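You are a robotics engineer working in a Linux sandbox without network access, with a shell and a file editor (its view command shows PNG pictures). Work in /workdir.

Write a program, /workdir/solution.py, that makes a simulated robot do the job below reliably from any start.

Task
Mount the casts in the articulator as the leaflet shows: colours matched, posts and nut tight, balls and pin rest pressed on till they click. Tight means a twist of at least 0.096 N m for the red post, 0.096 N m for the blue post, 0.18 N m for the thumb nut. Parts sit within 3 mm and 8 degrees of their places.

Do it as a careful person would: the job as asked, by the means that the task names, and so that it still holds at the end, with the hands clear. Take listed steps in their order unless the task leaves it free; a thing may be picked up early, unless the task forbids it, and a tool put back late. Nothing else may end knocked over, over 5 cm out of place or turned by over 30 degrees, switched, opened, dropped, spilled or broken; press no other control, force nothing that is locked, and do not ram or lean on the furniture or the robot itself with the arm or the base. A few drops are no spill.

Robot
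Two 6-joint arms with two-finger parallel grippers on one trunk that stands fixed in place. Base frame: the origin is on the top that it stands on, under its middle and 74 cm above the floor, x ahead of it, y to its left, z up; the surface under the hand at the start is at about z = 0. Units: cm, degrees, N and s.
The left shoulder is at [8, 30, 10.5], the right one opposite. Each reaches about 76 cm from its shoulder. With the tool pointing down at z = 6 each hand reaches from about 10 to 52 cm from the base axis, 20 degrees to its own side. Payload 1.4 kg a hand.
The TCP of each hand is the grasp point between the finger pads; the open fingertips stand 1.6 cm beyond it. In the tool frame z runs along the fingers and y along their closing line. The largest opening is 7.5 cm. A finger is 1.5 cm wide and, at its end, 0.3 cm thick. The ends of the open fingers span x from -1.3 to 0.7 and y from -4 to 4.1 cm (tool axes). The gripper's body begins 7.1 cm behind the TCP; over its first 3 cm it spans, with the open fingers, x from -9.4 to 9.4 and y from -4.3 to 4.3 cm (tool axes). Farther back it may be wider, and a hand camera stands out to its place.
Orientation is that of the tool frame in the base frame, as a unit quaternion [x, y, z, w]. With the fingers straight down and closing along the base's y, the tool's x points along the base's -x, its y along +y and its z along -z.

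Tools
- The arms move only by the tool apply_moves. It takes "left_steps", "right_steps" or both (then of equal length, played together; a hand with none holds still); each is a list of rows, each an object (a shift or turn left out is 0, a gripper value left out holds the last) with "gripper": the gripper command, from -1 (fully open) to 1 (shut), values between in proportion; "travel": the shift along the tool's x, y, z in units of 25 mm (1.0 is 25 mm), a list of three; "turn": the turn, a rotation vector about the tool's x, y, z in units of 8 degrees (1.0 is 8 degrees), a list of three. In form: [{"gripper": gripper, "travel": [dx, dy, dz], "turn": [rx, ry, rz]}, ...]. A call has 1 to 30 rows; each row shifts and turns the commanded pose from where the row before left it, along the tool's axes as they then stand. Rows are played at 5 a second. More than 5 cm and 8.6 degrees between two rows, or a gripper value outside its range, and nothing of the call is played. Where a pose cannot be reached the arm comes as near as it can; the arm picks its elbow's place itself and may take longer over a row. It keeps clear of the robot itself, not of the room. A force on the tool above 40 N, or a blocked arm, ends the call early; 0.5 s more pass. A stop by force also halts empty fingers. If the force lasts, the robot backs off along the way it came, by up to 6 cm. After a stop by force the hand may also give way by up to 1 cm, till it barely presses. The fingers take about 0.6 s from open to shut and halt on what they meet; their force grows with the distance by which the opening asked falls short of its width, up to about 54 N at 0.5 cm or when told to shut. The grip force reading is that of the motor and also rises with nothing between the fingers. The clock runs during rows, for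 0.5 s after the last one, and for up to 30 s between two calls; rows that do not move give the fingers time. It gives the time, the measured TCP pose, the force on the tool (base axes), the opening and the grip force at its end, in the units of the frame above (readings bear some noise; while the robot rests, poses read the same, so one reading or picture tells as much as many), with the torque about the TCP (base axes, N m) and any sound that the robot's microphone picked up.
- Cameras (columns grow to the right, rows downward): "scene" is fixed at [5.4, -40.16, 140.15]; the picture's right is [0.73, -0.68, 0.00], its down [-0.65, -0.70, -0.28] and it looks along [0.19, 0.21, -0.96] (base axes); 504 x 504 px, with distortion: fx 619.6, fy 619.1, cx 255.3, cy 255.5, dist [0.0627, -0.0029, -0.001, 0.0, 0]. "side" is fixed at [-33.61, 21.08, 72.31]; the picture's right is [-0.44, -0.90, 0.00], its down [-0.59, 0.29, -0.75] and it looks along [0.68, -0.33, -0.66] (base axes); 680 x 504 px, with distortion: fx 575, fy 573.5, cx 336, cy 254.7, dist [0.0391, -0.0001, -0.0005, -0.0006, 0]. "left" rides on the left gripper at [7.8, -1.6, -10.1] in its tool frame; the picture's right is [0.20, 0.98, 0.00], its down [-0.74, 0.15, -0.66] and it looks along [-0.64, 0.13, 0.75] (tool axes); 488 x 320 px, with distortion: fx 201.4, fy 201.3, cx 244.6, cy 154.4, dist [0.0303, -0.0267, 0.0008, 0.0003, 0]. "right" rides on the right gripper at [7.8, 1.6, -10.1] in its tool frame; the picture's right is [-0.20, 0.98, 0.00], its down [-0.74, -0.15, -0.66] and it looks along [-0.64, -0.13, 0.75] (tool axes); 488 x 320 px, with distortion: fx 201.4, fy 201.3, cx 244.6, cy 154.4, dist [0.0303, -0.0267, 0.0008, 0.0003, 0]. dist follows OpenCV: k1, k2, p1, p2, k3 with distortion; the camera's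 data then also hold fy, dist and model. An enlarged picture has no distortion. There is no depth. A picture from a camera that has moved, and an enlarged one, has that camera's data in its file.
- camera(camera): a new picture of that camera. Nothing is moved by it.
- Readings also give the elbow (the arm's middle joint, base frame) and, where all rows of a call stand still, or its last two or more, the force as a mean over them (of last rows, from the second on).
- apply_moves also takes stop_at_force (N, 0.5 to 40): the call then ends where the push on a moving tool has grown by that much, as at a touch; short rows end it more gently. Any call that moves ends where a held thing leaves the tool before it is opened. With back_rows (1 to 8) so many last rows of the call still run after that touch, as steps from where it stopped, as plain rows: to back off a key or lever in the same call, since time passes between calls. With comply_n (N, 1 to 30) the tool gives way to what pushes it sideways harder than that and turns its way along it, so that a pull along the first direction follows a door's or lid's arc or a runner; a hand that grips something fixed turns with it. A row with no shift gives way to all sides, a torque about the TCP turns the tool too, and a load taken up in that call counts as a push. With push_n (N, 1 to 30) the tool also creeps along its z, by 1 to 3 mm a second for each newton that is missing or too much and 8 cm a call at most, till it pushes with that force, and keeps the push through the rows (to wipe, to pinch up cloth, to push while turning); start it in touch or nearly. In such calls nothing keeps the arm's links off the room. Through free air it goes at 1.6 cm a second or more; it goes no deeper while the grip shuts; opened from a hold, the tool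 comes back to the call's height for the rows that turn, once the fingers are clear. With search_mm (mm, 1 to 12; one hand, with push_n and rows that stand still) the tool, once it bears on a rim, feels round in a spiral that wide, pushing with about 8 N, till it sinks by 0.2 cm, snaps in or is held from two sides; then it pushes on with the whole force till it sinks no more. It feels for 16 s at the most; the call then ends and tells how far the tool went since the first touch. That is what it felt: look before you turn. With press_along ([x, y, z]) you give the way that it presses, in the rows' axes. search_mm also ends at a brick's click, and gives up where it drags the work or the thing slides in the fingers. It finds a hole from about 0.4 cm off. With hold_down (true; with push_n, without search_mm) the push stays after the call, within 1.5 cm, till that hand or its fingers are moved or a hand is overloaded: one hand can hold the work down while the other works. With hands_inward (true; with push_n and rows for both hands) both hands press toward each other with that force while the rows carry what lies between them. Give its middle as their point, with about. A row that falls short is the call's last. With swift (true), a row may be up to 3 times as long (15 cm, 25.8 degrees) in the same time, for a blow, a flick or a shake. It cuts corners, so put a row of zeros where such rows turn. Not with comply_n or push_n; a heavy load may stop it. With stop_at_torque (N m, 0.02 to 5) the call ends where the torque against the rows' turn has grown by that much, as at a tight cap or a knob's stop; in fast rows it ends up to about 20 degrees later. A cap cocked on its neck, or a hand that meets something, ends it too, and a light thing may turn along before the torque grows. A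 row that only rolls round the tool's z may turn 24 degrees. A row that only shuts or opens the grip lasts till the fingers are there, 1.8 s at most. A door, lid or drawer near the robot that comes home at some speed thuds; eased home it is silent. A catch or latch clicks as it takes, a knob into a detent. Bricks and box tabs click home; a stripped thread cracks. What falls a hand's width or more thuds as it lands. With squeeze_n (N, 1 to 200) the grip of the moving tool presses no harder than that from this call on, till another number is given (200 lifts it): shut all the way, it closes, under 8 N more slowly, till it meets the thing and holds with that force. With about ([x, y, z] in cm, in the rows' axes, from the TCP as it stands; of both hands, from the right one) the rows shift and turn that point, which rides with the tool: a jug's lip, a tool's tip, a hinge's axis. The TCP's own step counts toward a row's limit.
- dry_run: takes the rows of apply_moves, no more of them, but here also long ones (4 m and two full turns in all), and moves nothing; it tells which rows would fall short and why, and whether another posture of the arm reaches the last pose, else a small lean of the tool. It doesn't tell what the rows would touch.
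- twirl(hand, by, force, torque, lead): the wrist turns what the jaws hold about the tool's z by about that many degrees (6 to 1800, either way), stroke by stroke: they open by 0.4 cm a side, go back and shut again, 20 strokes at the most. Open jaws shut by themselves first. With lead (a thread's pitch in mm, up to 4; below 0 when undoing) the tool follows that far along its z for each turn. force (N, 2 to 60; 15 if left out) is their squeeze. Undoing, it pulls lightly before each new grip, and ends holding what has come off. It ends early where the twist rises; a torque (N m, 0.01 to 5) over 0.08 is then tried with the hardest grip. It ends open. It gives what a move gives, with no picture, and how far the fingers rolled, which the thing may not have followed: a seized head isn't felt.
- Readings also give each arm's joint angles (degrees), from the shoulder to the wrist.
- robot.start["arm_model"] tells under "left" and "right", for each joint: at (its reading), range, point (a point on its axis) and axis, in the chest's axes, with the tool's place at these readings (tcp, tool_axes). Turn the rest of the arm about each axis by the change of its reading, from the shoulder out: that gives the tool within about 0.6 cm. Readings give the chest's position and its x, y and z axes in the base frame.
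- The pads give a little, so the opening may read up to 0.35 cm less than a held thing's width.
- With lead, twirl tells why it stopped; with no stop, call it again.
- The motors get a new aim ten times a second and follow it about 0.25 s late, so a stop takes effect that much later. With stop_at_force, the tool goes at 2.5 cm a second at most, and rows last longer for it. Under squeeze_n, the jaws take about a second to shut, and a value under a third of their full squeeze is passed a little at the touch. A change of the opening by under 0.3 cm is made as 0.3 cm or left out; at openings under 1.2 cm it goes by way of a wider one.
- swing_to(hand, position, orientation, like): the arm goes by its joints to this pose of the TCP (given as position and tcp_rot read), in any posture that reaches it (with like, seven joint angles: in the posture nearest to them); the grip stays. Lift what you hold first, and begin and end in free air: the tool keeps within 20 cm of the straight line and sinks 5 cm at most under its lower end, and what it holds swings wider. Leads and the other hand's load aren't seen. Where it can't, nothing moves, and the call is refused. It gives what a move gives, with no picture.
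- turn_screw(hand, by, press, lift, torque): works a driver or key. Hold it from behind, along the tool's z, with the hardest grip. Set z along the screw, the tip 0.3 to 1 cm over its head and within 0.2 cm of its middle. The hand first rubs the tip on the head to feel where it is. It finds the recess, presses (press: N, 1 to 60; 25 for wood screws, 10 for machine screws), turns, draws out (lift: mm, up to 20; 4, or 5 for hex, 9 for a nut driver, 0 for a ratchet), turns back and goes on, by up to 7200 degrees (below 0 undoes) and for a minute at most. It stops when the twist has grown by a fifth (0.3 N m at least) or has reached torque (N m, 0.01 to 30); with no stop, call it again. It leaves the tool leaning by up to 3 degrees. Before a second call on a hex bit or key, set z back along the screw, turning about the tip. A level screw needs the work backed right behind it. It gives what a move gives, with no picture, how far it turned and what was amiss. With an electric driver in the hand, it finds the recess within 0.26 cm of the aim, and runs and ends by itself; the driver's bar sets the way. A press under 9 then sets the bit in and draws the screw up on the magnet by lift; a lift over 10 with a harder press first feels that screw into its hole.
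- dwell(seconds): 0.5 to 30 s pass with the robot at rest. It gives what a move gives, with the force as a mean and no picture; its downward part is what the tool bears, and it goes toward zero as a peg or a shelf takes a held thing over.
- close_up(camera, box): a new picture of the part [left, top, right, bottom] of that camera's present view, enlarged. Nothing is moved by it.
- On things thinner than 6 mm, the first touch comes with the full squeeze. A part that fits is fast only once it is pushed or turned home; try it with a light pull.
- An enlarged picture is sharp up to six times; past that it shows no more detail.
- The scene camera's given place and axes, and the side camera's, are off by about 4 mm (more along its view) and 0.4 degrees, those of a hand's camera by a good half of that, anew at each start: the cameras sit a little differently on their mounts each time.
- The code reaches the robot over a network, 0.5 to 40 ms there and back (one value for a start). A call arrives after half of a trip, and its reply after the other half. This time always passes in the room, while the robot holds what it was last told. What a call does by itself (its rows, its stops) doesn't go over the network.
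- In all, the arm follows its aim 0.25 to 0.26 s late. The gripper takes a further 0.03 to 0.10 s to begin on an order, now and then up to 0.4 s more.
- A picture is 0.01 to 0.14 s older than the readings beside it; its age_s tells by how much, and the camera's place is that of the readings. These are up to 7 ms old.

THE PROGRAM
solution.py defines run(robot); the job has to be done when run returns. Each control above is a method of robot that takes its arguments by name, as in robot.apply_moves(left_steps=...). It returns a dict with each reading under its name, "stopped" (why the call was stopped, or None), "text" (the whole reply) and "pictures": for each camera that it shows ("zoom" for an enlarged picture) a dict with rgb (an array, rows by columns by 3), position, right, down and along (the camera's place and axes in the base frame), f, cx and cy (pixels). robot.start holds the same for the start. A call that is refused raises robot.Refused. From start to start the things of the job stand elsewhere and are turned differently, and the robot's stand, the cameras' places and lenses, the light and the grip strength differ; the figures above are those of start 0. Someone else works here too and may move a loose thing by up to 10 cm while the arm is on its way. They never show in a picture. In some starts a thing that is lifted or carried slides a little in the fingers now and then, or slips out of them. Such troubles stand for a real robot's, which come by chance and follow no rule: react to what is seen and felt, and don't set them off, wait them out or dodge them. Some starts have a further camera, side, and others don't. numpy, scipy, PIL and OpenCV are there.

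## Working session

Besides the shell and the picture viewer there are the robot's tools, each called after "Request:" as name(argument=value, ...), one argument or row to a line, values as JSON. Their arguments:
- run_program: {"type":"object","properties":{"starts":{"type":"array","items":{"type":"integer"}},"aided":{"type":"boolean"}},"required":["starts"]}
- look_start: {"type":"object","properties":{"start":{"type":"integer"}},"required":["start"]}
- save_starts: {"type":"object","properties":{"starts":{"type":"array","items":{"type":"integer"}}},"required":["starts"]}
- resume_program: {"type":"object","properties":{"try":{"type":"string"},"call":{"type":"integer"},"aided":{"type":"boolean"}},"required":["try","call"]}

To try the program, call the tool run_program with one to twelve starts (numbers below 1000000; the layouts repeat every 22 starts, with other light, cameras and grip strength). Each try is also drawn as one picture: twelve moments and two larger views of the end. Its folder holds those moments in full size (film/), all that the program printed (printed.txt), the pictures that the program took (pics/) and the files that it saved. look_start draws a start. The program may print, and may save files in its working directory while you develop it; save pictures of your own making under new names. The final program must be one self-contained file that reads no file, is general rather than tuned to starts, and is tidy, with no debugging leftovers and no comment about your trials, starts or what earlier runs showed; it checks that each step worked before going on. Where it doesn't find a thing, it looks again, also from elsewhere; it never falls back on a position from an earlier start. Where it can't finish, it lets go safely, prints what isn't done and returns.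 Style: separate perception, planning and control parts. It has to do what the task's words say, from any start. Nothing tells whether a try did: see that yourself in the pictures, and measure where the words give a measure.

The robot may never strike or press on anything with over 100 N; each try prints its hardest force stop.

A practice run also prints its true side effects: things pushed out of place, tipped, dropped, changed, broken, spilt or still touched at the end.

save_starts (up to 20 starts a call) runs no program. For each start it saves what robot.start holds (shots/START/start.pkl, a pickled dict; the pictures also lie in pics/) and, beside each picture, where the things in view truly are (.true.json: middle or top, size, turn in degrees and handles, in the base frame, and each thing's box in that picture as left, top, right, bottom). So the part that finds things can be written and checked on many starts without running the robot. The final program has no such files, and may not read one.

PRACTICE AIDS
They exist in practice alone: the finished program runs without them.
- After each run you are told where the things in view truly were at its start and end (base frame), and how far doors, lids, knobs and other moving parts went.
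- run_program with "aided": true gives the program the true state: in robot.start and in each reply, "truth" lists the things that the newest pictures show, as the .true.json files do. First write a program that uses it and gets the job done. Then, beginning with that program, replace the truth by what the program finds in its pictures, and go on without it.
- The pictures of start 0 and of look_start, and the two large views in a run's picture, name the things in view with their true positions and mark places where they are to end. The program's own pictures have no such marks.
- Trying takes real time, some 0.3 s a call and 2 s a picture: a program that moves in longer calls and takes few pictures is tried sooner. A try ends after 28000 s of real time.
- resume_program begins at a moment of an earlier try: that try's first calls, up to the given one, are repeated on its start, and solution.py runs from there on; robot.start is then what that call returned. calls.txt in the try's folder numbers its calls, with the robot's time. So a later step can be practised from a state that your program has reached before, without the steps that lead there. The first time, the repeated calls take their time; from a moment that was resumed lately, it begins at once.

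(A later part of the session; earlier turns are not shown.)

```bash
cd /workdir && ls -la src dev && wc -l src/*.py dev/*.py && cat build.py
```

```text
dev:
total 153972
drwxr-xr-x 3 agent agent      4096 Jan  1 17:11 .
drwxr-xr-x 8 agent agent      4096 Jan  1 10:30 ..
drwxr-xr-x 2 agent agent      4096 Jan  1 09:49 __pycache__
-rw-r--r-- 1 agent agent       865 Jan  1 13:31 a1.py
-rw-r--r-- 1 agent agent    351203 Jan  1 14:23 armdata.pkl
-rw-r--r-- 1 agent agent      1360 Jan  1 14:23 armdata.py
-rw-r--r-- 1 agent agent      3313 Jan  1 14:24 armfit.py
-rw-r--r-- 1 agent agent     86250 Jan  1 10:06 cal1.pkl
-rw-r--r-- 1 agent agent    307042 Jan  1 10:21 cal2.pkl
-rw-r--r-- 1 agent agent      3127 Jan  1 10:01 dims.json
-rw-r--r-- 1 agent agent      5015 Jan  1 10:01 dims.py
-rw-r--r-- 1 agent agent       219 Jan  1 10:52 env.py
-rw-r--r-- 1 agent agent      2645 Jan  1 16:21 fake.py
-rw-r--r-- 1 agent agent      1679 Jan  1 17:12 feas.py
-rw-r--r-- 1 agent agent      2779 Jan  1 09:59 fitdims.py
-rwxr-xr-x 1 agent agent       363 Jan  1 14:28 lg.sh
-rw-r--r-- 1 agent agent      3844 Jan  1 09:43 lib0.py
-rw-r--r-- 1 agent agent      3411 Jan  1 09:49 lib1.py
-rw-r--r-- 1 agent agent      1890 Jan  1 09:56 mkobs.py
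-rw-r--r-- 1 agent agent      1270 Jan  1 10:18 mkobs2.py
-rw-r--r-- 1 agent agent 156716988 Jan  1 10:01 obs.pkl
-rw-r--r-- 1 agent agent       896 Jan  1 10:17 plot.py
-rw-r--r-- 1 agent agent      1289 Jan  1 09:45 rect.py
-rw-r--r-- 1 agent agent      5776 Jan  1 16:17 spy.py
-rw-r--r-- 1 agent agent       355 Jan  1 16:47 sub.py
-rw-r--r-- 1 agent agent       373 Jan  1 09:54 t1.py
-rw-r--r-- 1 agent agent       955 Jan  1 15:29 t10.py
-rw-r--r-- 1 agent agent       874 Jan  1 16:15 t11.py
-rw-r--r-- 1 agent agent      1662 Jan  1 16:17 t12.py
-rw-r--r-- 1 agent agent      1959 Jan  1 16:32 t13.py
-rw-r--r-- 1 agent agent       274 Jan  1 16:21 t14.py
-rw-r--r-- 1 agent agent       892 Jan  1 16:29 t15.py
-rw-r--r-- 1 agent agent      1194 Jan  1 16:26 t16.py
-rw-r--r-- 1 agent agent       967 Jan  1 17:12 t17.py
-rw-r--r-- 1 agent agent       718 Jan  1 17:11 t18.py
-rw-r--r-- 1 agent agent       652 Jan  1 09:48 t2.py
-rw-r--r-- 1 agent agent       838 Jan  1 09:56 t3.py
-rw-r--r-- 1 agent agent       429 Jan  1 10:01 t4.py
-rw-r--r-- 1 agent agent       563 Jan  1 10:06 t5.py
-rw-r--r-- 1 agent agent      1052 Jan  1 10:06 t6.py
-rw-r--r-- 1 agent agent       688 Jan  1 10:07 t7.py
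-rw-r--r-- 1 agent agent      3498 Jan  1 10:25 t8.py
-rw-r--r-- 1 agent agent       650 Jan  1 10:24 t9.py
-rw-r--r-- 1 agent agent      3920 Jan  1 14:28 tr.py
-rw-r--r-- 1 agent agent      1397 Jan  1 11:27 view.py
-rw-r--r-- 1 agent agent       497 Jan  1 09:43 ws.py
-rw-r--r-- 1 agent agent      5207 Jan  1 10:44 x0.py
-rw-r--r-- 1 agent agent       231 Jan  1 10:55 x1.py
-rw-r--r-- 1 agent agent      1023 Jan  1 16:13 x2.py
-rw-r--r-- 1 agent agent       998 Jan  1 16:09 x3.py

src:
total 160
drwxr-xr-x 2 agent agent  4096 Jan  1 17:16 .
drwxr-xr-x 8 agent agent  4096 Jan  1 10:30 ..
-rw-r--r-- 1 agent agent  3321 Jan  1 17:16 a_geometry.py
-rw-r--r-- 1 agent agent  9537 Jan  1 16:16 b_shapes.py
-rw-r--r-- 1 agent agent  5342 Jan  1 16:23 b_things.py
-rw-r--r-- 1 agent agent  9061 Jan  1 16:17 c_belief.py
-rw-r--r-- 1 agent agent 10764 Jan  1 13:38 c_vision.py
-rw-r--r-- 1 agent agent  7905 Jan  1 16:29 c_weyes.py
-rw-r--r-- 1 agent agent 14934 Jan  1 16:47 c_xfinder.py
-rw-r--r-- 1 agent agent  4683 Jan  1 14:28 d_kinematics.py
-rw-r--r-- 1 agent agent  6229 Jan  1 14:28 e_room.py
-rw-r--r-- 1 agent agent 20610 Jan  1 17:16 f_planner.py
-rw-r--r-- 1 agent agent  2079 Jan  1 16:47 f_steps.py
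-rw-r--r-- 1 agent agent  7630 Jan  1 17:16 g_arm.py
-rw-r--r-- 1 agent agent 19698 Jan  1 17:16 h_skills.py
-rw-r--r-- 1 agent agent  4354 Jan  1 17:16 i_job.py
   117 src/a_geometry.py
   198 src/b_shapes.py
    97 src/b_things.py
   200 src/c_belief.py
   208 src/c_vision.py
   145 src/c_weyes.py
   281 src/c_xfinder.py
    92 src/d_kinematics.py
   139 src/e_room.py
   386 src/f_planner.py
    45 src/f_steps.py
   157 src/g_arm.py
   390 src/h_skills.py
   119 src/i_job.py
    14 dev/a1.py
    21 dev/armdata.py
    48 dev/armfit.py
    52 dev/dims.py
     5 dev/env.py
    38 dev/fake.py
    27 dev/feas.py
    44 dev/fitdims.py
    77 dev/lib0.py
    64 dev/lib1.py
    35 dev/mkobs.py
    28 dev/mkobs2.py
    14 dev/plot.py
    23 dev/rect.py
    88 dev/spy.py
     8 dev/sub.py
     6 dev/t1.py
    20 dev/t10.py
    14 dev/t11.py
    29 dev/t12.py
    25 dev/t13.py
     6 dev/t14.py
    17 dev/t15.py
    13 dev/t16.py
    14 dev/t17.py
    11 dev/t18.py
    11 dev/t2.py
    17 dev/t3.py
    10 dev/t4.py
     8 dev/t5.py
    17 dev/t6.py
     8 dev/t7.py
    47 dev/t8.py
    10 dev/t9.py
    53 dev/tr.py
    22 dev/view.py
    13 dev/ws.py
    70 dev/x0.py
     5 dev/x1.py
    16 dev/x2.py
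    20 dev/x3.py
  3642 total
"""build.py [dev file ...]: concatenates src (and dev tails) into solution.py"""
import glob,sys
text=''.join(open(f).read() for f in sorted(glob.glob('/workdir/src/*.py')))
for f in sys.argv[1:]: text+='\n\n'+open(f'/workdir/dev/{f}.py').read()
compile(text,'solution.py','exec')
open('/workdir/solution.py','w').write(text); print(len(text.splitlines()),'lines')
```

```bash
cd /workdir && cat src/a_geometry.py src/b_shapes.py src/b_things.py src/c_belief.py
```

```text
"""Mount the casts in the dental articulator.

The file has five parts: geometry, shapes of the parts, perception, planning and control; the
job at its end puts them together. Lengths are in cm, angles in radians unless a name says
otherwise, and a pose is a 4 x 4 matrix.
"""
import contextlib
import functools
import itertools
from dataclasses import dataclass, replace

import cv2
import numpy as np
from scipy.linalg import block_diag
from scipy.spatial.transform import Rotation

# ======================================================================================
# Geometry
# ======================================================================================

DEG, TURN = np.pi / 180, 2 * np.pi
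X, Y, Z = np.eye(3)


def norm(v):
    return np.linalg.norm(v, axis=-1)


def unit(v):
    return v / (norm(v)[..., None] + 1e-12)


def wrap(angle):
    return (angle + np.pi) % (2 * np.pi) - np.pi


def rot(vector):
    """Rotation matrices of one or many rotation vectors."""
    return Rotation.from_rotvec(vector).as_matrix()


def rotvec(matrix):
    return Rotation.from_matrix(matrix).as_rotvec()


def turn_onto(a, b):
    """The least rotation that takes direction a onto direction b."""
    axis = np.cross(a, b)
    return rot(unit(axis) * np.arctan2(norm(axis), a @ b))


def pose(position=(0, 0, 0), rotation=np.eye(3)):
    position, rotation = np.asarray(position, float), np.asarray(rotation, float)
    out = np.zeros(np.broadcast_shapes(position.shape[:-1], rotation.shape[:-2]) + (4, 4))
    out[..., :3, :3], out[..., :3, 3], out[..., 3, 3] = rotation, position, 1
    return out


def flat_pose(x, y, yaw=0.0, z=0.0):
    return pose((x, y, z), rot(yaw * Z))


def yaw_of(T):
    return np.arctan2(T[1, 0] - T[0, 1], T[0, 0] + T[1, 1])


def inverse(T):
    back = np.swapaxes(T[..., :3, :3], -1, -2)
    return pose(-(back @ T[..., :3, 3:])[..., 0], back)


def carry(T, points):
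    """Points (n x 3) given in the frame T, in T's parent frame; T may be a stack of poses."""
    return points @ np.swapaxes(T[..., :3, :3], -1, -2) + T[..., None, :3, 3]


def point(T, p):
    return T[..., :3, :3] @ np.asarray(p, float) + T[..., :3, 3]


def shifted(T, shift):
    """T moved by a shift given in its parent frame."""
    return pose(T[..., :3, 3] + shift, T[..., :3, :3])


def turned(T, rotation, centre):
    """T turned about a point of its parent frame."""
    return pose(centre - rotation @ centre, rotation) @ T


def nudge(step):
    """The pose of a small step: three shifts, then a rotation vector."""
    return pose(step[..., :3], rot(step[..., 3:]))


def step_of(T):
    return np.concatenate([T[..., :3, 3], rotvec(T[..., :3, :3])], -1)


def adjoint(T):
    """The matrix that expresses a small step of the frame T in T's parent frame."""
    out = np.zeros((6, 6))
    out[:3, :3] = out[3:, 3:] = T[:3, :3]
    out[:3, 3:] = np.cross(T[:3, 3], T[:3, :3].T).T
    return out


def between(A, B, fractions):
    """Poses along the straight way from A to B."""
    f = np.asarray(fractions, float)[:, None]
    spin = rotvec(A[:3, :3].T @ B[:3, :3])
    return pose(A[:3, 3] + f * (B[:3, 3] - A[:3, 3]), A[:3, :3] @ rot(f * spin))


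def gap(A, B):
    """Distance and angle between two poses."""
    return norm(A[:3, 3] - B[:3, 3]), norm(rotvec(A[:3, :3].T @ B[:3, :3]))
# ======================================================================================
# Shapes of the parts
# ======================================================================================

EDGE_SPACING = 0.12
ROUND = 40


def circle(radius, x=0.0, y=0.0):
    a = np.arange(ROUND) * 2 * np.pi / ROUND
    return np.c_[x + radius * np.cos(a), y + radius * np.sin(a)]


def rectangle(x0, x1, y0, y1, radius=0.0):
    if not radius:
        return np.array([(x1, y1), (x0, y1), (x0, y0), (x1, y0)], float)
    centres = rectangle(x0 + radius, x1 - radius, y0 + radius, y1 - radius)
    return np.array([c + radius * np.array([np.cos(a), np.sin(a)])
                     for k, c in enumerate(centres) for a in (k + np.arange(4) / 3) * np.pi / 2])


def mirrored(*right_half):
    """An outline from its right half, listed from the front to the back."""
    return np.array(list(right_half) + [(-x, y) for x, y in right_half[::-1] if x], float)


def inset(outline, by):
    along = unit(np.roll(outline, -1, 0) - outline)
    inward = np.c_[-along[:, 1], along[:, 0]]
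    before = np.roll(inward, 1, 0)
    return outline + by * (inward + before) / (1 + (inward * before).sum(1))[:, None]


def level(outline, z):
    return np.c_[outline, np.full(len(outline), z)]


@dataclass
class Solid:
    """A convex solid through rings of points; one that isn't drawn only hides what is behind it."""
    rings: np.ndarray
    colour: str
    drawn: bool = True

    def __post_init__(self):
        low, high = self.rings[:-1], self.rings[1:]
        self.sides = unit(np.cross(np.roll(low, -1, 1) - high, np.roll(high, -1, 1) - low))
        self.ends = unit(np.array([np.cross(r - r.mean(0), np.roll(r, -1, 0) - r.mean(0)).sum(0) * s
                                   for r, s in ((self.rings[0], -1), (self.rings[-1], 1))]))
        every = 2 if self.rings.shape[1] == ROUND else 1
        self.normals = np.vstack([self.sides[:, ::every].reshape(-1, 3), self.ends])
        on_faces = np.vstack([low[:, ::every].reshape(-1, 3), self.rings[[0, -1], 0]])
        self.offsets = (self.normals * on_faces).sum(1)
        self.corners = self.rings.reshape(-1, 3)
        self.centre = (self.corners.min(0) + self.corners.max(0)) / 2
        self.radius = norm(self.corners - self.centre).max()

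    def edges(self):
        """Each edge's two ends and the normals of its two faces."""
        count = self.rings.shape[1]
        faces = np.concatenate([np.tile(self.ends[0], (1, count, 1)), self.sides, np.tile(self.ends[1], (1, count, 1))])
        around = self.rings, np.roll(self.rings, -1, 1), faces[:-1], faces[1:]
        upward = self.rings[:-1], self.rings[1:], np.roll(self.sides, 1, 1), self.sides
        return [np.vstack([a.reshape(-1, 3), b.reshape(-1, 3)]) for a, b in zip(around, upward)]

    def contains(self, points):
        return (points @ self.normals.T - self.offsets).max(1) < 0

    def entry(self, eye, points):
        """At which share of its way each ray from the eye to a point enters this solid; inf where it doesn't."""
        rays = points - eye
        near = np.flatnonzero(norm(np.cross(unit(rays), self.centre - eye)) < self.radius)
        speed = rays[near] @ self.normals.T
        reached = (self.offsets - self.normals @ eye) / np.where(np.abs(speed) < 1e-9, 1e-9, speed)
        enter = np.where(speed < 0, reached, 0).max(1, initial=0)
        leave = np.where(speed < 0, 1, reached).min(1, initial=1)
        out = np.full(len(points), np.inf)
        out[near] = np.where(enter < leave, enter, np.inf)
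        return out

    def blocks(self, eye, points):
        return np.isfinite(self.entry(eye, points))


def prism(outline, z0, z1, colour, top=0.0, bottom=0.0, drawn=True):
    """An upright prism; top and bottom are the sizes of its chamfers."""
    rings = [level(inset(outline, bottom), z0)] if bottom else []
    rings += [level(outline, z0 + bottom), level(outline, z1 - top)]
    rings += [level(inset(outline, top), z1)] if top else []
    return Solid(np.array(rings), colour, drawn)


@dataclass
class Mark:
    """A flat mark or the mouth of a hole, on a face that looks up (1) or down (-1)."""
    outline: np.ndarray
    z: float
    colour: str
    facing: int = 1

    def covers(self, points):
        along, towards = np.roll(self.outline, -1, 0) - self.outline, points[:, None, :2] - self.outline
        left = along[:, 0] * towards[..., 1] - along[:, 1] * towards[..., 0]
        return (left > 0).all(1) & (np.abs(points[:, 2] - self.z) < 0.1)


def along_edges(a, b):
    """Evenly spaced points on edges: their edge, place, direction and share of its length."""
    counts = np.maximum(np.round(norm(b - a) / EDGE_SPACING), 1).astype(int)
    edge = np.repeat(np.arange(len(a)), counts)
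    fraction = (np.concatenate([np.arange(n) for n in counts]) + 0.5) / counts[edge]
    return edge, a[edge] + fraction[:, None] * (b - a)[edge], unit(b - a)[edge], (norm(b - a) / counts)[edge]


class Shape:
    """What a thing looks like: convex solids, flat marks and at most one ball (centre, radius)."""

    def __init__(self, solids, marks=(), ball=None):
        self.solids, self.marks, self.ball = list(solids), list(marks), ball
        rows = [self._solid_edges(s) for s in self.solids if s.drawn] + [self._mark_edges(m) for m in self.marks]
        self.points, self.tangents, self.first, self.second, self.lengths, self.sharp, self.hollow = (
            np.concatenate(column) for column in zip(*rows))
        if ball:
            centre, radius = ball
            rings = [level(circle(radius * np.cos(a)), centre[2] + radius * np.sin(a)) for a in np.linspace(-1.3, 1.3, 7)]
            self.solids.append(Solid(np.array(rings), "grey", drawn=False))
        self.corners = np.vstack([s.corners for s in self.solids])
        self.centre = (self.corners.min(0) + self.corners.max(0)) / 2
        self.radius = norm(self.corners - self.centre).max()

    def _solid_edges(self, solid):
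        a, b, first, second = solid.edges()
        edge, points, tangents, lengths = along_edges(a, b)
        first, second = first[edge], second[edge]
        cosine = (first * second).sum(1, keepdims=True)
        others = [s for s in self.solids if s.drawn and s is not solid]

        def buried(offset, solids=others):
            return np.any([s.contains(points + 0.015 * offset) for s in solids] + [np.zeros(len(points), bool)], 0)

        def seamless(face, other):
            beyond = 2 * unit(other - cosine * face)
            return buried(beyond - face, [s for s in others if s.colour == solid.colour]) & ~buried(beyond + face)

        off_first, off_second = buried(first - second / 2), buried(second - first / 2)
        hollow = buried(first + second)
        keep = np.where(hollow, off_first ^ off_second, ~(off_first | off_second))
        keep &= ~(seamless(first, second) | seamless(second, first))
        first, second = (np.where((hollow & off)[:, None], -n, n) for off, n in ((off_first, first), (off_second, second)))
        return [v[keep] for v in (points, tangents, first, second, lengths, cosine[:, 0] < np.cos(33 * DEG), hollow)]

    @staticmethod
    def _mark_edges(mark):
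        ring = level(mark.outline, mark.z)
        _, points, tangents, lengths = along_edges(ring, np.roll(ring, -1, 0))
        normals, yes = np.tile(mark.facing * Z, (len(points), 1)), np.ones(len(points), bool)
        return points, tangents, normals, normals, lengths, yes, ~yes

    def outline(self, eye):
        """The edge points that face an eye: place, direction, length, a way off the surface, rim or not."""
        sight = unit(eye - self.points)
        a, b = (sight * self.first).sum(1), (sight * self.second).sum(1)
        rim = ((a > 0) != (b > 0)) & ~self.hollow
        use = rim | (self.sharp & (np.minimum(a, b) > 0.08))
        rows = [self.points[use], self.tangents[use], self.lengths[use], unit(self.first + self.second)[use], rim[use]]
        if self.ball:
            centre, radius = self.ball
            back = radius ** 2 / norm(eye - centre)
            frame = turn_onto(Z, unit(eye - centre))
            ring = level(circle(np.sqrt(radius ** 2 - back ** 2)), back) @ frame.T
            extra = [centre + ring, unit(np.cross(frame[:, 2], ring)), np.full(ROUND, 2 * np.pi * radius / ROUND),
                     unit(ring), np.ones(ROUND, bool)]
            rows = [np.concatenate(pair) for pair in zip(rows, extra)]
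        return rows

    def colours_seen(self, eye, points):
        """For rays from the eye to points: at which share of their way they meet the shape, and its colour there."""
        entries = np.array([solid.entry(eye, points) for solid in self.solids])
        shares, colours = entries.min(0), np.array([s.colour for s in self.solids], object)[entries.argmin(0)]
        for mark in self.marks:
            colours[mark.covers(eye + shares.clip(0, 1)[:, None] * (points - eye))] = mark.colour
        return shares, colours


class Blob:
    """Balls (x, y, z, radius) that only hide what is behind them."""

    def __init__(self, balls):
        self.balls, self.solids = balls, [self]
        self.centre = balls[:, :3].mean(0)
        self.radius = (norm(balls[:, :3] - self.centre) + balls[:, 3]).max()

    def blocks(self, eye, points):
        rays, centres = points - eye, self.balls[:, :3] - eye
        nearest = (rays @ centres.T / (rays ** 2).sum(1, keepdims=True)).clip(0, 1)
        return (norm(nearest[..., None] * rays[:, None] - centres) < self.balls[:, 3]).any(1)




def key_block(z, colour):
    return prism(mirrored((0.85, -0.9), (1.35, 0.9)), z, z + 0.6, colour, top=0.12)


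def base_shape():
    plates = [prism(outline, 0.3, 1.5, "grey", 0.1, 0.1)
              for outline in (rectangle(-7.4, 7.4, 4.1, 7.5, 0.8), rectangle(-3.2, 3.2, -8.8, 4.4, 1.2))]
    studs = [prism(circle(0.3, x, 5.8), 1.5, 2.7, "grey", 0.08) for x in (-5.5, 5.5)]
    discs = [Mark(circle(1.3, x, 5.8), 1.5, colour) for x, colour in ((-5.5, "red"), (5.5, "blue"))]
    return Shape(plates + studs + [key_block(1.5, "grey"), prism(circle(0.5, 0, -6.8), 1.5, 2.2, "grey", 0.12)], discs)


def post_shape(colour):
    return Shape([prism(circle(0.9), 0, 6.75, colour), prism(circle(0.44), 6.75, 8.8, "grey", 0.12)])


def ball_shape(colour):
    return Shape([prism(circle(0.89), 0.03, 1.3, colour)], [Mark(circle(0.57), 0.03, colour, -1)], (1.88 * Z, 0.7))


def plate_shape(colour, top):
    return Shape([prism(circle(2.8), 0, 0.97, colour), top], [Mark(mirrored((0, -2.52), (0.42, -1.79)), 1.0, "white")])


def upper_arm_shape():
    sockets = [prism(rectangle(x, x + 2.57, 4.5, 7.07, 0.25), 0, 1.58, "black") for x in (-6.8, 4.23)]
    bars = [prism(rectangle(-1.19, 1.19, -5.77, 4.6), 0.36, 1.18, "grey"),
            prism(rectangle(-4.23, 4.23, 4.6, 6.96), 0.36, 1.18, "grey")]
    holes = [Mark(circle(0.35), 1.18, "black"), Mark(circle(0.34, 0, -6.8), 1.58, "black")]
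    return Shape(sockets + bars + [prism(circle(1.08, 0, -6.8), 0, 1.58, "grey")], holes)


CAST = mirrored((1.27, -2.8), (2.64, -1.19), (3.33, 1.77), (2.635, 2.79))
TEETH = mirrored((0.8, -2.0), (2.0, -1.2), (2.7, 0.2), (3.05, 1.7), (2.8, 2.2))
BITE = mirrored((0, -2.74), (1.45, -2.37), (2.7, -1.14), (3.3, 1.05), (3.04, 1.55), (0, 2.35))
SHAPES = {
    "base": base_shape(),
    "board": Shape([prism(rectangle(-7.5, 7.5, -2.4, 2.4), 0, 0.8, "white"), prism(circle(1.1, 5.2), 0.8, 4.2, "white")],
                   [Mark(circle(0.46, 5.2), 4.2, "grey")]),
    "red post": post_shape("red"),
    "blue post": post_shape("blue"),
    "beam": Shape([prism(rectangle(-6.82, 6.82, -1.1, 1.1, 0.52), 0, 0.95, "grey")],
                  [Mark(circle(0.51, x), 0.97, "black") for x in (-5.5, 5.5)]),
    "red ball": ball_shape("red"),
    "blue ball": ball_shape("blue"),
    "green plate": plate_shape("green", key_block(0.99, "green")),
    "pin rest": Shape([prism(circle(1.5), 0, 1.12, "white")], [Mark(circle(0.5), 1.2, "grey")]),
    "lower cast": Shape([prism(inset(CAST, 0.08), 0, 1.2, "white"), prism(CAST, 1.2, 2.28, "yellow"),
                         prism(TEETH, 2.27, 3.75, "yellow", drawn=False)]),
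    "wax bite": Shape([prism(BITE, 0, 0.97, "pink")], [Mark(inset(BITE, 0.24), 0.97, "pink")]),
    "upper cast": Shape([prism(TEETH, -0.05, 1.31, "slate", drawn=False), prism(CAST, 1.3, 2.6, "slate"),
                         prism(inset(CAST, 0.03), 2.6, 3.68, "white"), key_block(3.69, "white")]),
    "orange plate": plate_shape("orange", prism(circle(0.29), 0.97, 3.0, "grey", 0.08)),
    "upper arm": upper_arm_shape(),
    "incisal pin": Shape([prism(circle(0.3), 0, 10.0, "grey"), prism(circle(0.71), 10.0, 11.58, "grey")]),
    "thumb nut": Shape([prism(circle(1.38), 0.55, 1.56, "black"), prism(circle(0.8), 0, 0.55, "black", drawn=False)],
                       [Mark(circle(0.42), 1.62, "black")]),
    "leaflet": Shape([prism(rectangle(-21, 21, 0, 30.3), -0.4, 0, "paper")]),
    "wax box": Shape([prism(rectangle(-9, 9, -4.5, 4.5), 0, 4, "red")], [Mark(rectangle(-9, 9, -4.5, -0.6), 4, "white")]),
    "putty tub": Shape([prism(circle(4.5), 0, 1.3, "white"), prism(circle(4.5), 1.3, 5.8, "blue", 0.4),
                        prism(circle(4.1), 5.8, 7.5, "blue")]),
}
SCENERY = ("leaflet", "wax box", "putty tub")
IN_BOARD = {"red post": pose((-5.2, 0, 0.8)), "blue post": pose((0, 0, 0.8)), "incisal pin": pose((5.2, 0, 1.2))}
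ROUND_PARTS = {"red post", "blue post", "red ball", "blue ball", "pin rest", "incisal pin", "thumb nut", "putty tub"}


def lies(T):
    return abs(T[2, 2]) < 0.45


def lying_pose(name, x, y, yaw):
    """A round part on its side, with its middle over (x, y) and its top towards yaw."""
    shape = SHAPES[name]
    T = pose((x, y, 0), rot(yaw * Z) @ rot((87.6 if name == "incisal pin" else 90) * DEG * Y)) @ pose(-shape.centre)
    return shifted(T, -carry(T, shape.corners)[:, 2].min() * Z)


def stances(name):
    """The ways in which a thing may rest on the table, with its middle over the origin."""
    upright = pose(rotation=rot(60 * DEG * X * (name == "leaflet")))
    upright = shifted(upright, -point(upright, SHAPES[name].centre) * (1, 1, 0))
    lying = lying_pose(name, 0, 0, 0)
    return [lying] if name == "incisal pin" else [lying, upright] if name[-4:] in ("ball", "post") else [upright]


def hand_shape(opening, margin=0.2):
    """The fingers and the hand's body, a little enlarged: they hide what is behind them."""
    def finger(side):
        rings = [level(rectangle(left - margin, 0.55 + margin,
                                 *sorted((side * (opening / 2 - margin / 2), side * (opening / 2 + thick + margin)))), z)
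                 for z, left, thick in ((-4.7, -9.4, 2.4), (1.6 + margin, -1.0, 0.3))]
        return Solid(np.array(rings), "black", drawn=False)

    return Shape([finger(1), finger(-1), prism(rectangle(-9.4, 1, -6.5, 6.5), -8, -4.5, "black")])


# ======================================================================================
# Perception: one joint belief about the arms' errors and the places of things
# ======================================================================================


def spread(shift, turn):
    """The covariance of a small step with these standard deviations (cm; degrees)."""
    return np.diag(np.r_[np.broadcast_to(shift, 3), np.broadcast_to(turn, 3) * DEG] ** 2)


class HandError:
    """How a hand's true pose differs from its reading.

    The values are a shift and a lean of the arm's foot, then for each joint an offset, its give
    under the arm's weight and a wandering rest. Play in the gears is followed from the readings.
    """
    GIVE = np.array([0, 0.045, 0.045, 0.3, 0.5, 0]) * DEG
    WANDER = np.array([0.07, 0.06, 0.08, 0.15, 0.13, 0.15]) * DEG
    PRIOR = np.r_[1.1, 0.9, 0.5, np.array([0.7, 0.7, 0.7, 0.6, 0.6, 3.0, 3.0, 3.5]) * DEG, 0.5 * GIVE, WANDER]
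    PLAY = np.array([0.12, 0, 0, 0.04, 0.05, 0.02]) * DEG

    def __init__(self, chain, at, read):
        self.chain, self.at, self.values = chain, at, np.zeros(len(self.PRIOR))
        self.wandering = slice(at.stop - 6, at.stop)
        self.joints, self.play = chain.solve(read)[0], np.zeros(6)

    @property
    def footing(self):
        return shifted(turned(np.eye(4), rot(np.r_[self.values[3:5], 0]), self.chain.foot), self.values[:3])

    def joint_errors(self, joints):
        offsets, give, wander = self.values[5:].reshape(3, 6)
        return offsets + (self.GIVE + give) * self.chain.torques(joints) + wander

    def true_pose(self, joints):
        return self.footing @ self.chain.forward(joints + self.joint_errors(joints))

    def joints_for(self, T):
        """The joint readings at which the hand is truly at T, and the room left in their range."""
        joints, slack = self.chain.solve(inverse(self.footing) @ T)
        joints = joints - self.joint_errors(joints - self.values[5:11])
        return joints, np.where(slack < -0.9, slack, self.chain.slack(joints))

    @property
    def pose(self):
        return self.true_pose(self.joints + self.play)

    def slope(self):
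        """How a step of the true pose, in its own axes, depends on the values."""
        T = self.pose
        of_foot = adjoint(inverse(shifted(T, -self.chain.foot)))[:, :5]
        rates = self.chain.rates(self.joints + self.joint_errors(self.joints))
        rates = np.vstack([T[:3, :3].T @ rates[:3], T[:3, :3].T @ rates[3:]])
        return np.hstack([of_foot, rates, rates * self.chain.torques(self.joints), rates])


@dataclass
class Frame:
    """A thing or a camera: its pose in its parent's frame, and its place in the covariance."""
    parent: str
    pose: np.ndarray
    at: slice


class Belief:
    """A Kalman filter over frames that hang on the room (None), on a hand or on each other."""

    def __init__(self):
        self.covariance = np.zeros((0, 0))
        self.frames, self.hands = {}, {}

    def _grow(self, count):
        self.covariance = np.pad(self.covariance, (0, count))
        return slice(len(self.covariance) - count, len(self.covariance))

    def _reset(self, at, covariance):
        self.covariance[at], self.covariance[:, at] = 0, 0
        self.covariance[at, at] = covariance

    def add_hand(self, side, chain, read):
        hand = self.hands[side] = HandError(chain, self._grow(len(HandError.PRIOR)), read)
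        self._reset(hand.at, np.diag(hand.PRIOR ** 2))

    def put(self, name, parent, T, covariance):
        """Say anew where a frame is in its parent, forgetting what was known of it."""
        at = self.frames[name].at if name in self.frames else self._grow(6)
        self.frames[name] = Frame(parent, T, at)
        self._reset(at, covariance)

    def lose(self, name):
        """Forget where a thing is. Till it is found again it lies far under the floor, with all that rides on it."""
        self.put(name, None, pose(-1000 * Z), np.zeros((6, 6)))

    def known(self, names):
        return [name for name in names if self.pose(name)[2, 3] > -100]

    def loosen(self, name, covariance):
        at = self.frames[name].at
        self.covariance[at, at] += covariance

    def _fade(self, at, kept, covariance):
        self.covariance[at] *= kept
        self.covariance[:, at] *= kept
        self.covariance[at, at] += (1 - kept ** 2) * covariance

    def fade(self, name, kept, covariance):
        """Let a frame's small offset from its parent partly give way to a new, unknown one."""
        frame = self.frames[name]
        frame.pose = nudge(kept * step_of(frame.pose))
        self._fade(frame.at, kept, covariance)

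    def stir(self, name, shift, turn):
        """Allow for a slide and a spin of a thing on what it rests on (cm; degrees)."""
        level_axes = adjoint(pose(rotation=self.pose(name)[:3, :3].T))
        self.loosen(name, level_axes @ spread((shift, shift, 0), (0, 0, turn)) @ level_axes.T)

    def shake(self, side, turn):
        """Allow for a bend of each joint of an arm by about this many degrees."""
        at = self.hands[side].wandering
        self.covariance[at, at] += (turn * DEG) ** 2 * np.eye(6)

    def hang(self, name, parent):
        """Let a frame ride with another parent from now on."""
        T, slope = self.relative(name, parent)
        frame = self.frames[name]
        self.covariance[frame.at] = slope @ self.covariance
        self.covariance[:, frame.at] = self.covariance @ slope.T
        frame.parent, frame.pose = parent, T

    def follow(self, side, read):
        """Take a hand's new reading."""
        hand = self.hands[side]
        joints = hand.chain.solve(read)[0]
        way = norm((joints - hand.joints) * JOINT_WEIGHTS)
        hand.play = np.clip(hand.play - (joints - hand.joints), -hand.PLAY, hand.PLAY)
        hand.joints = joints
        kept = np.exp(-(way + min(10 * way, 2)) / 20)
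        hand.values[-6:] *= kept
        self._fade(hand.wandering, kept, np.diag(hand.WANDER ** 2))

    def root(self, name):
        """The hand that a frame rides with, or None."""
        return self.root(self.frames[name].parent) if name in self.frames else name

    def pose(self, name):
        if name is None or name in self.hands:
            return self.hands[name].pose if name else np.eye(4)
        return self.pose(self.frames[name].parent) @ self.frames[name].pose

    def _slope(self, name):
        slope = np.zeros((6, len(self.covariance)))
        if name in self.hands:
            slope[:, self.hands[name].at] = self.hands[name].slope()
        elif name is not None:
            frame = self.frames[name]
            slope = adjoint(inverse(frame.pose)) @ self._slope(frame.parent)
            slope[:, frame.at] = np.eye(6)
        return slope

    def relative(self, name, other):
        """A frame's pose in another, and how a step of it depends on the filter's state."""
        T = inverse(self.pose(other)) @ self.pose(name)
        return T, self._slope(name) - adjoint(inverse(T)) @ self._slope(other)

    def expect(self, names, other):
        """The poses of frames in another, and their joint covariance."""
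        poses, slopes = zip(*(self.relative(name, other) for name in names))
        return poses, np.vstack(slopes) @ self.covariance @ np.vstack(slopes).T

    def surprise(self, name, other, T, information, gradient):
        """A finding's squared distance from what was expected, in standard deviations."""
        (expected,), covariance = self.expect([name], other)
        off = step_of(inverse(expected) @ T)
        return off @ np.linalg.solve(np.eye(6) + information @ covariance, information @ off + 2 * gradient)

    def absorb(self, findings):
        """Take in findings (name, other frame, pose in it, information, gradient)."""
        information = block_diag(*(f[3] for f in findings))
        gradient = np.concatenate([f[4] for f in findings])
        taken = np.zeros(len(self.covariance))
        for _ in range(3):
            poses, slopes = zip(*(self.relative(*f[:2]) for f in findings))
            slope = np.vstack(slopes)
            off = np.concatenate([step_of(inverse(f[2]) @ T) for f, T in zip(findings, poses)])
            shared = self.covariance @ slope.T
            gain = np.linalg.solve(np.eye(len(off)) + slope @ shared @ information, shared.T).T
            step = gain @ (gradient + information @ (slope @ taken - off)) - taken
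            taken += step
            for hand in self.hands.values():
                hand.values += step[hand.at]
            for frame in self.frames.values():
                frame.pose = frame.pose @ nudge(step[frame.at])
        self.covariance -= gain @ information @ shared.T
        self.covariance = (self.covariance + self.covariance.T) / 2

    def insist(self, name, other, T, shift, turn):
        """Take in that a frame is at T in another, within these deviations (cm; degrees)."""
        self.absorb([(name, other, T, np.diag(1 / spread(shift, turn).diagonal()), np.zeros(6))])
```

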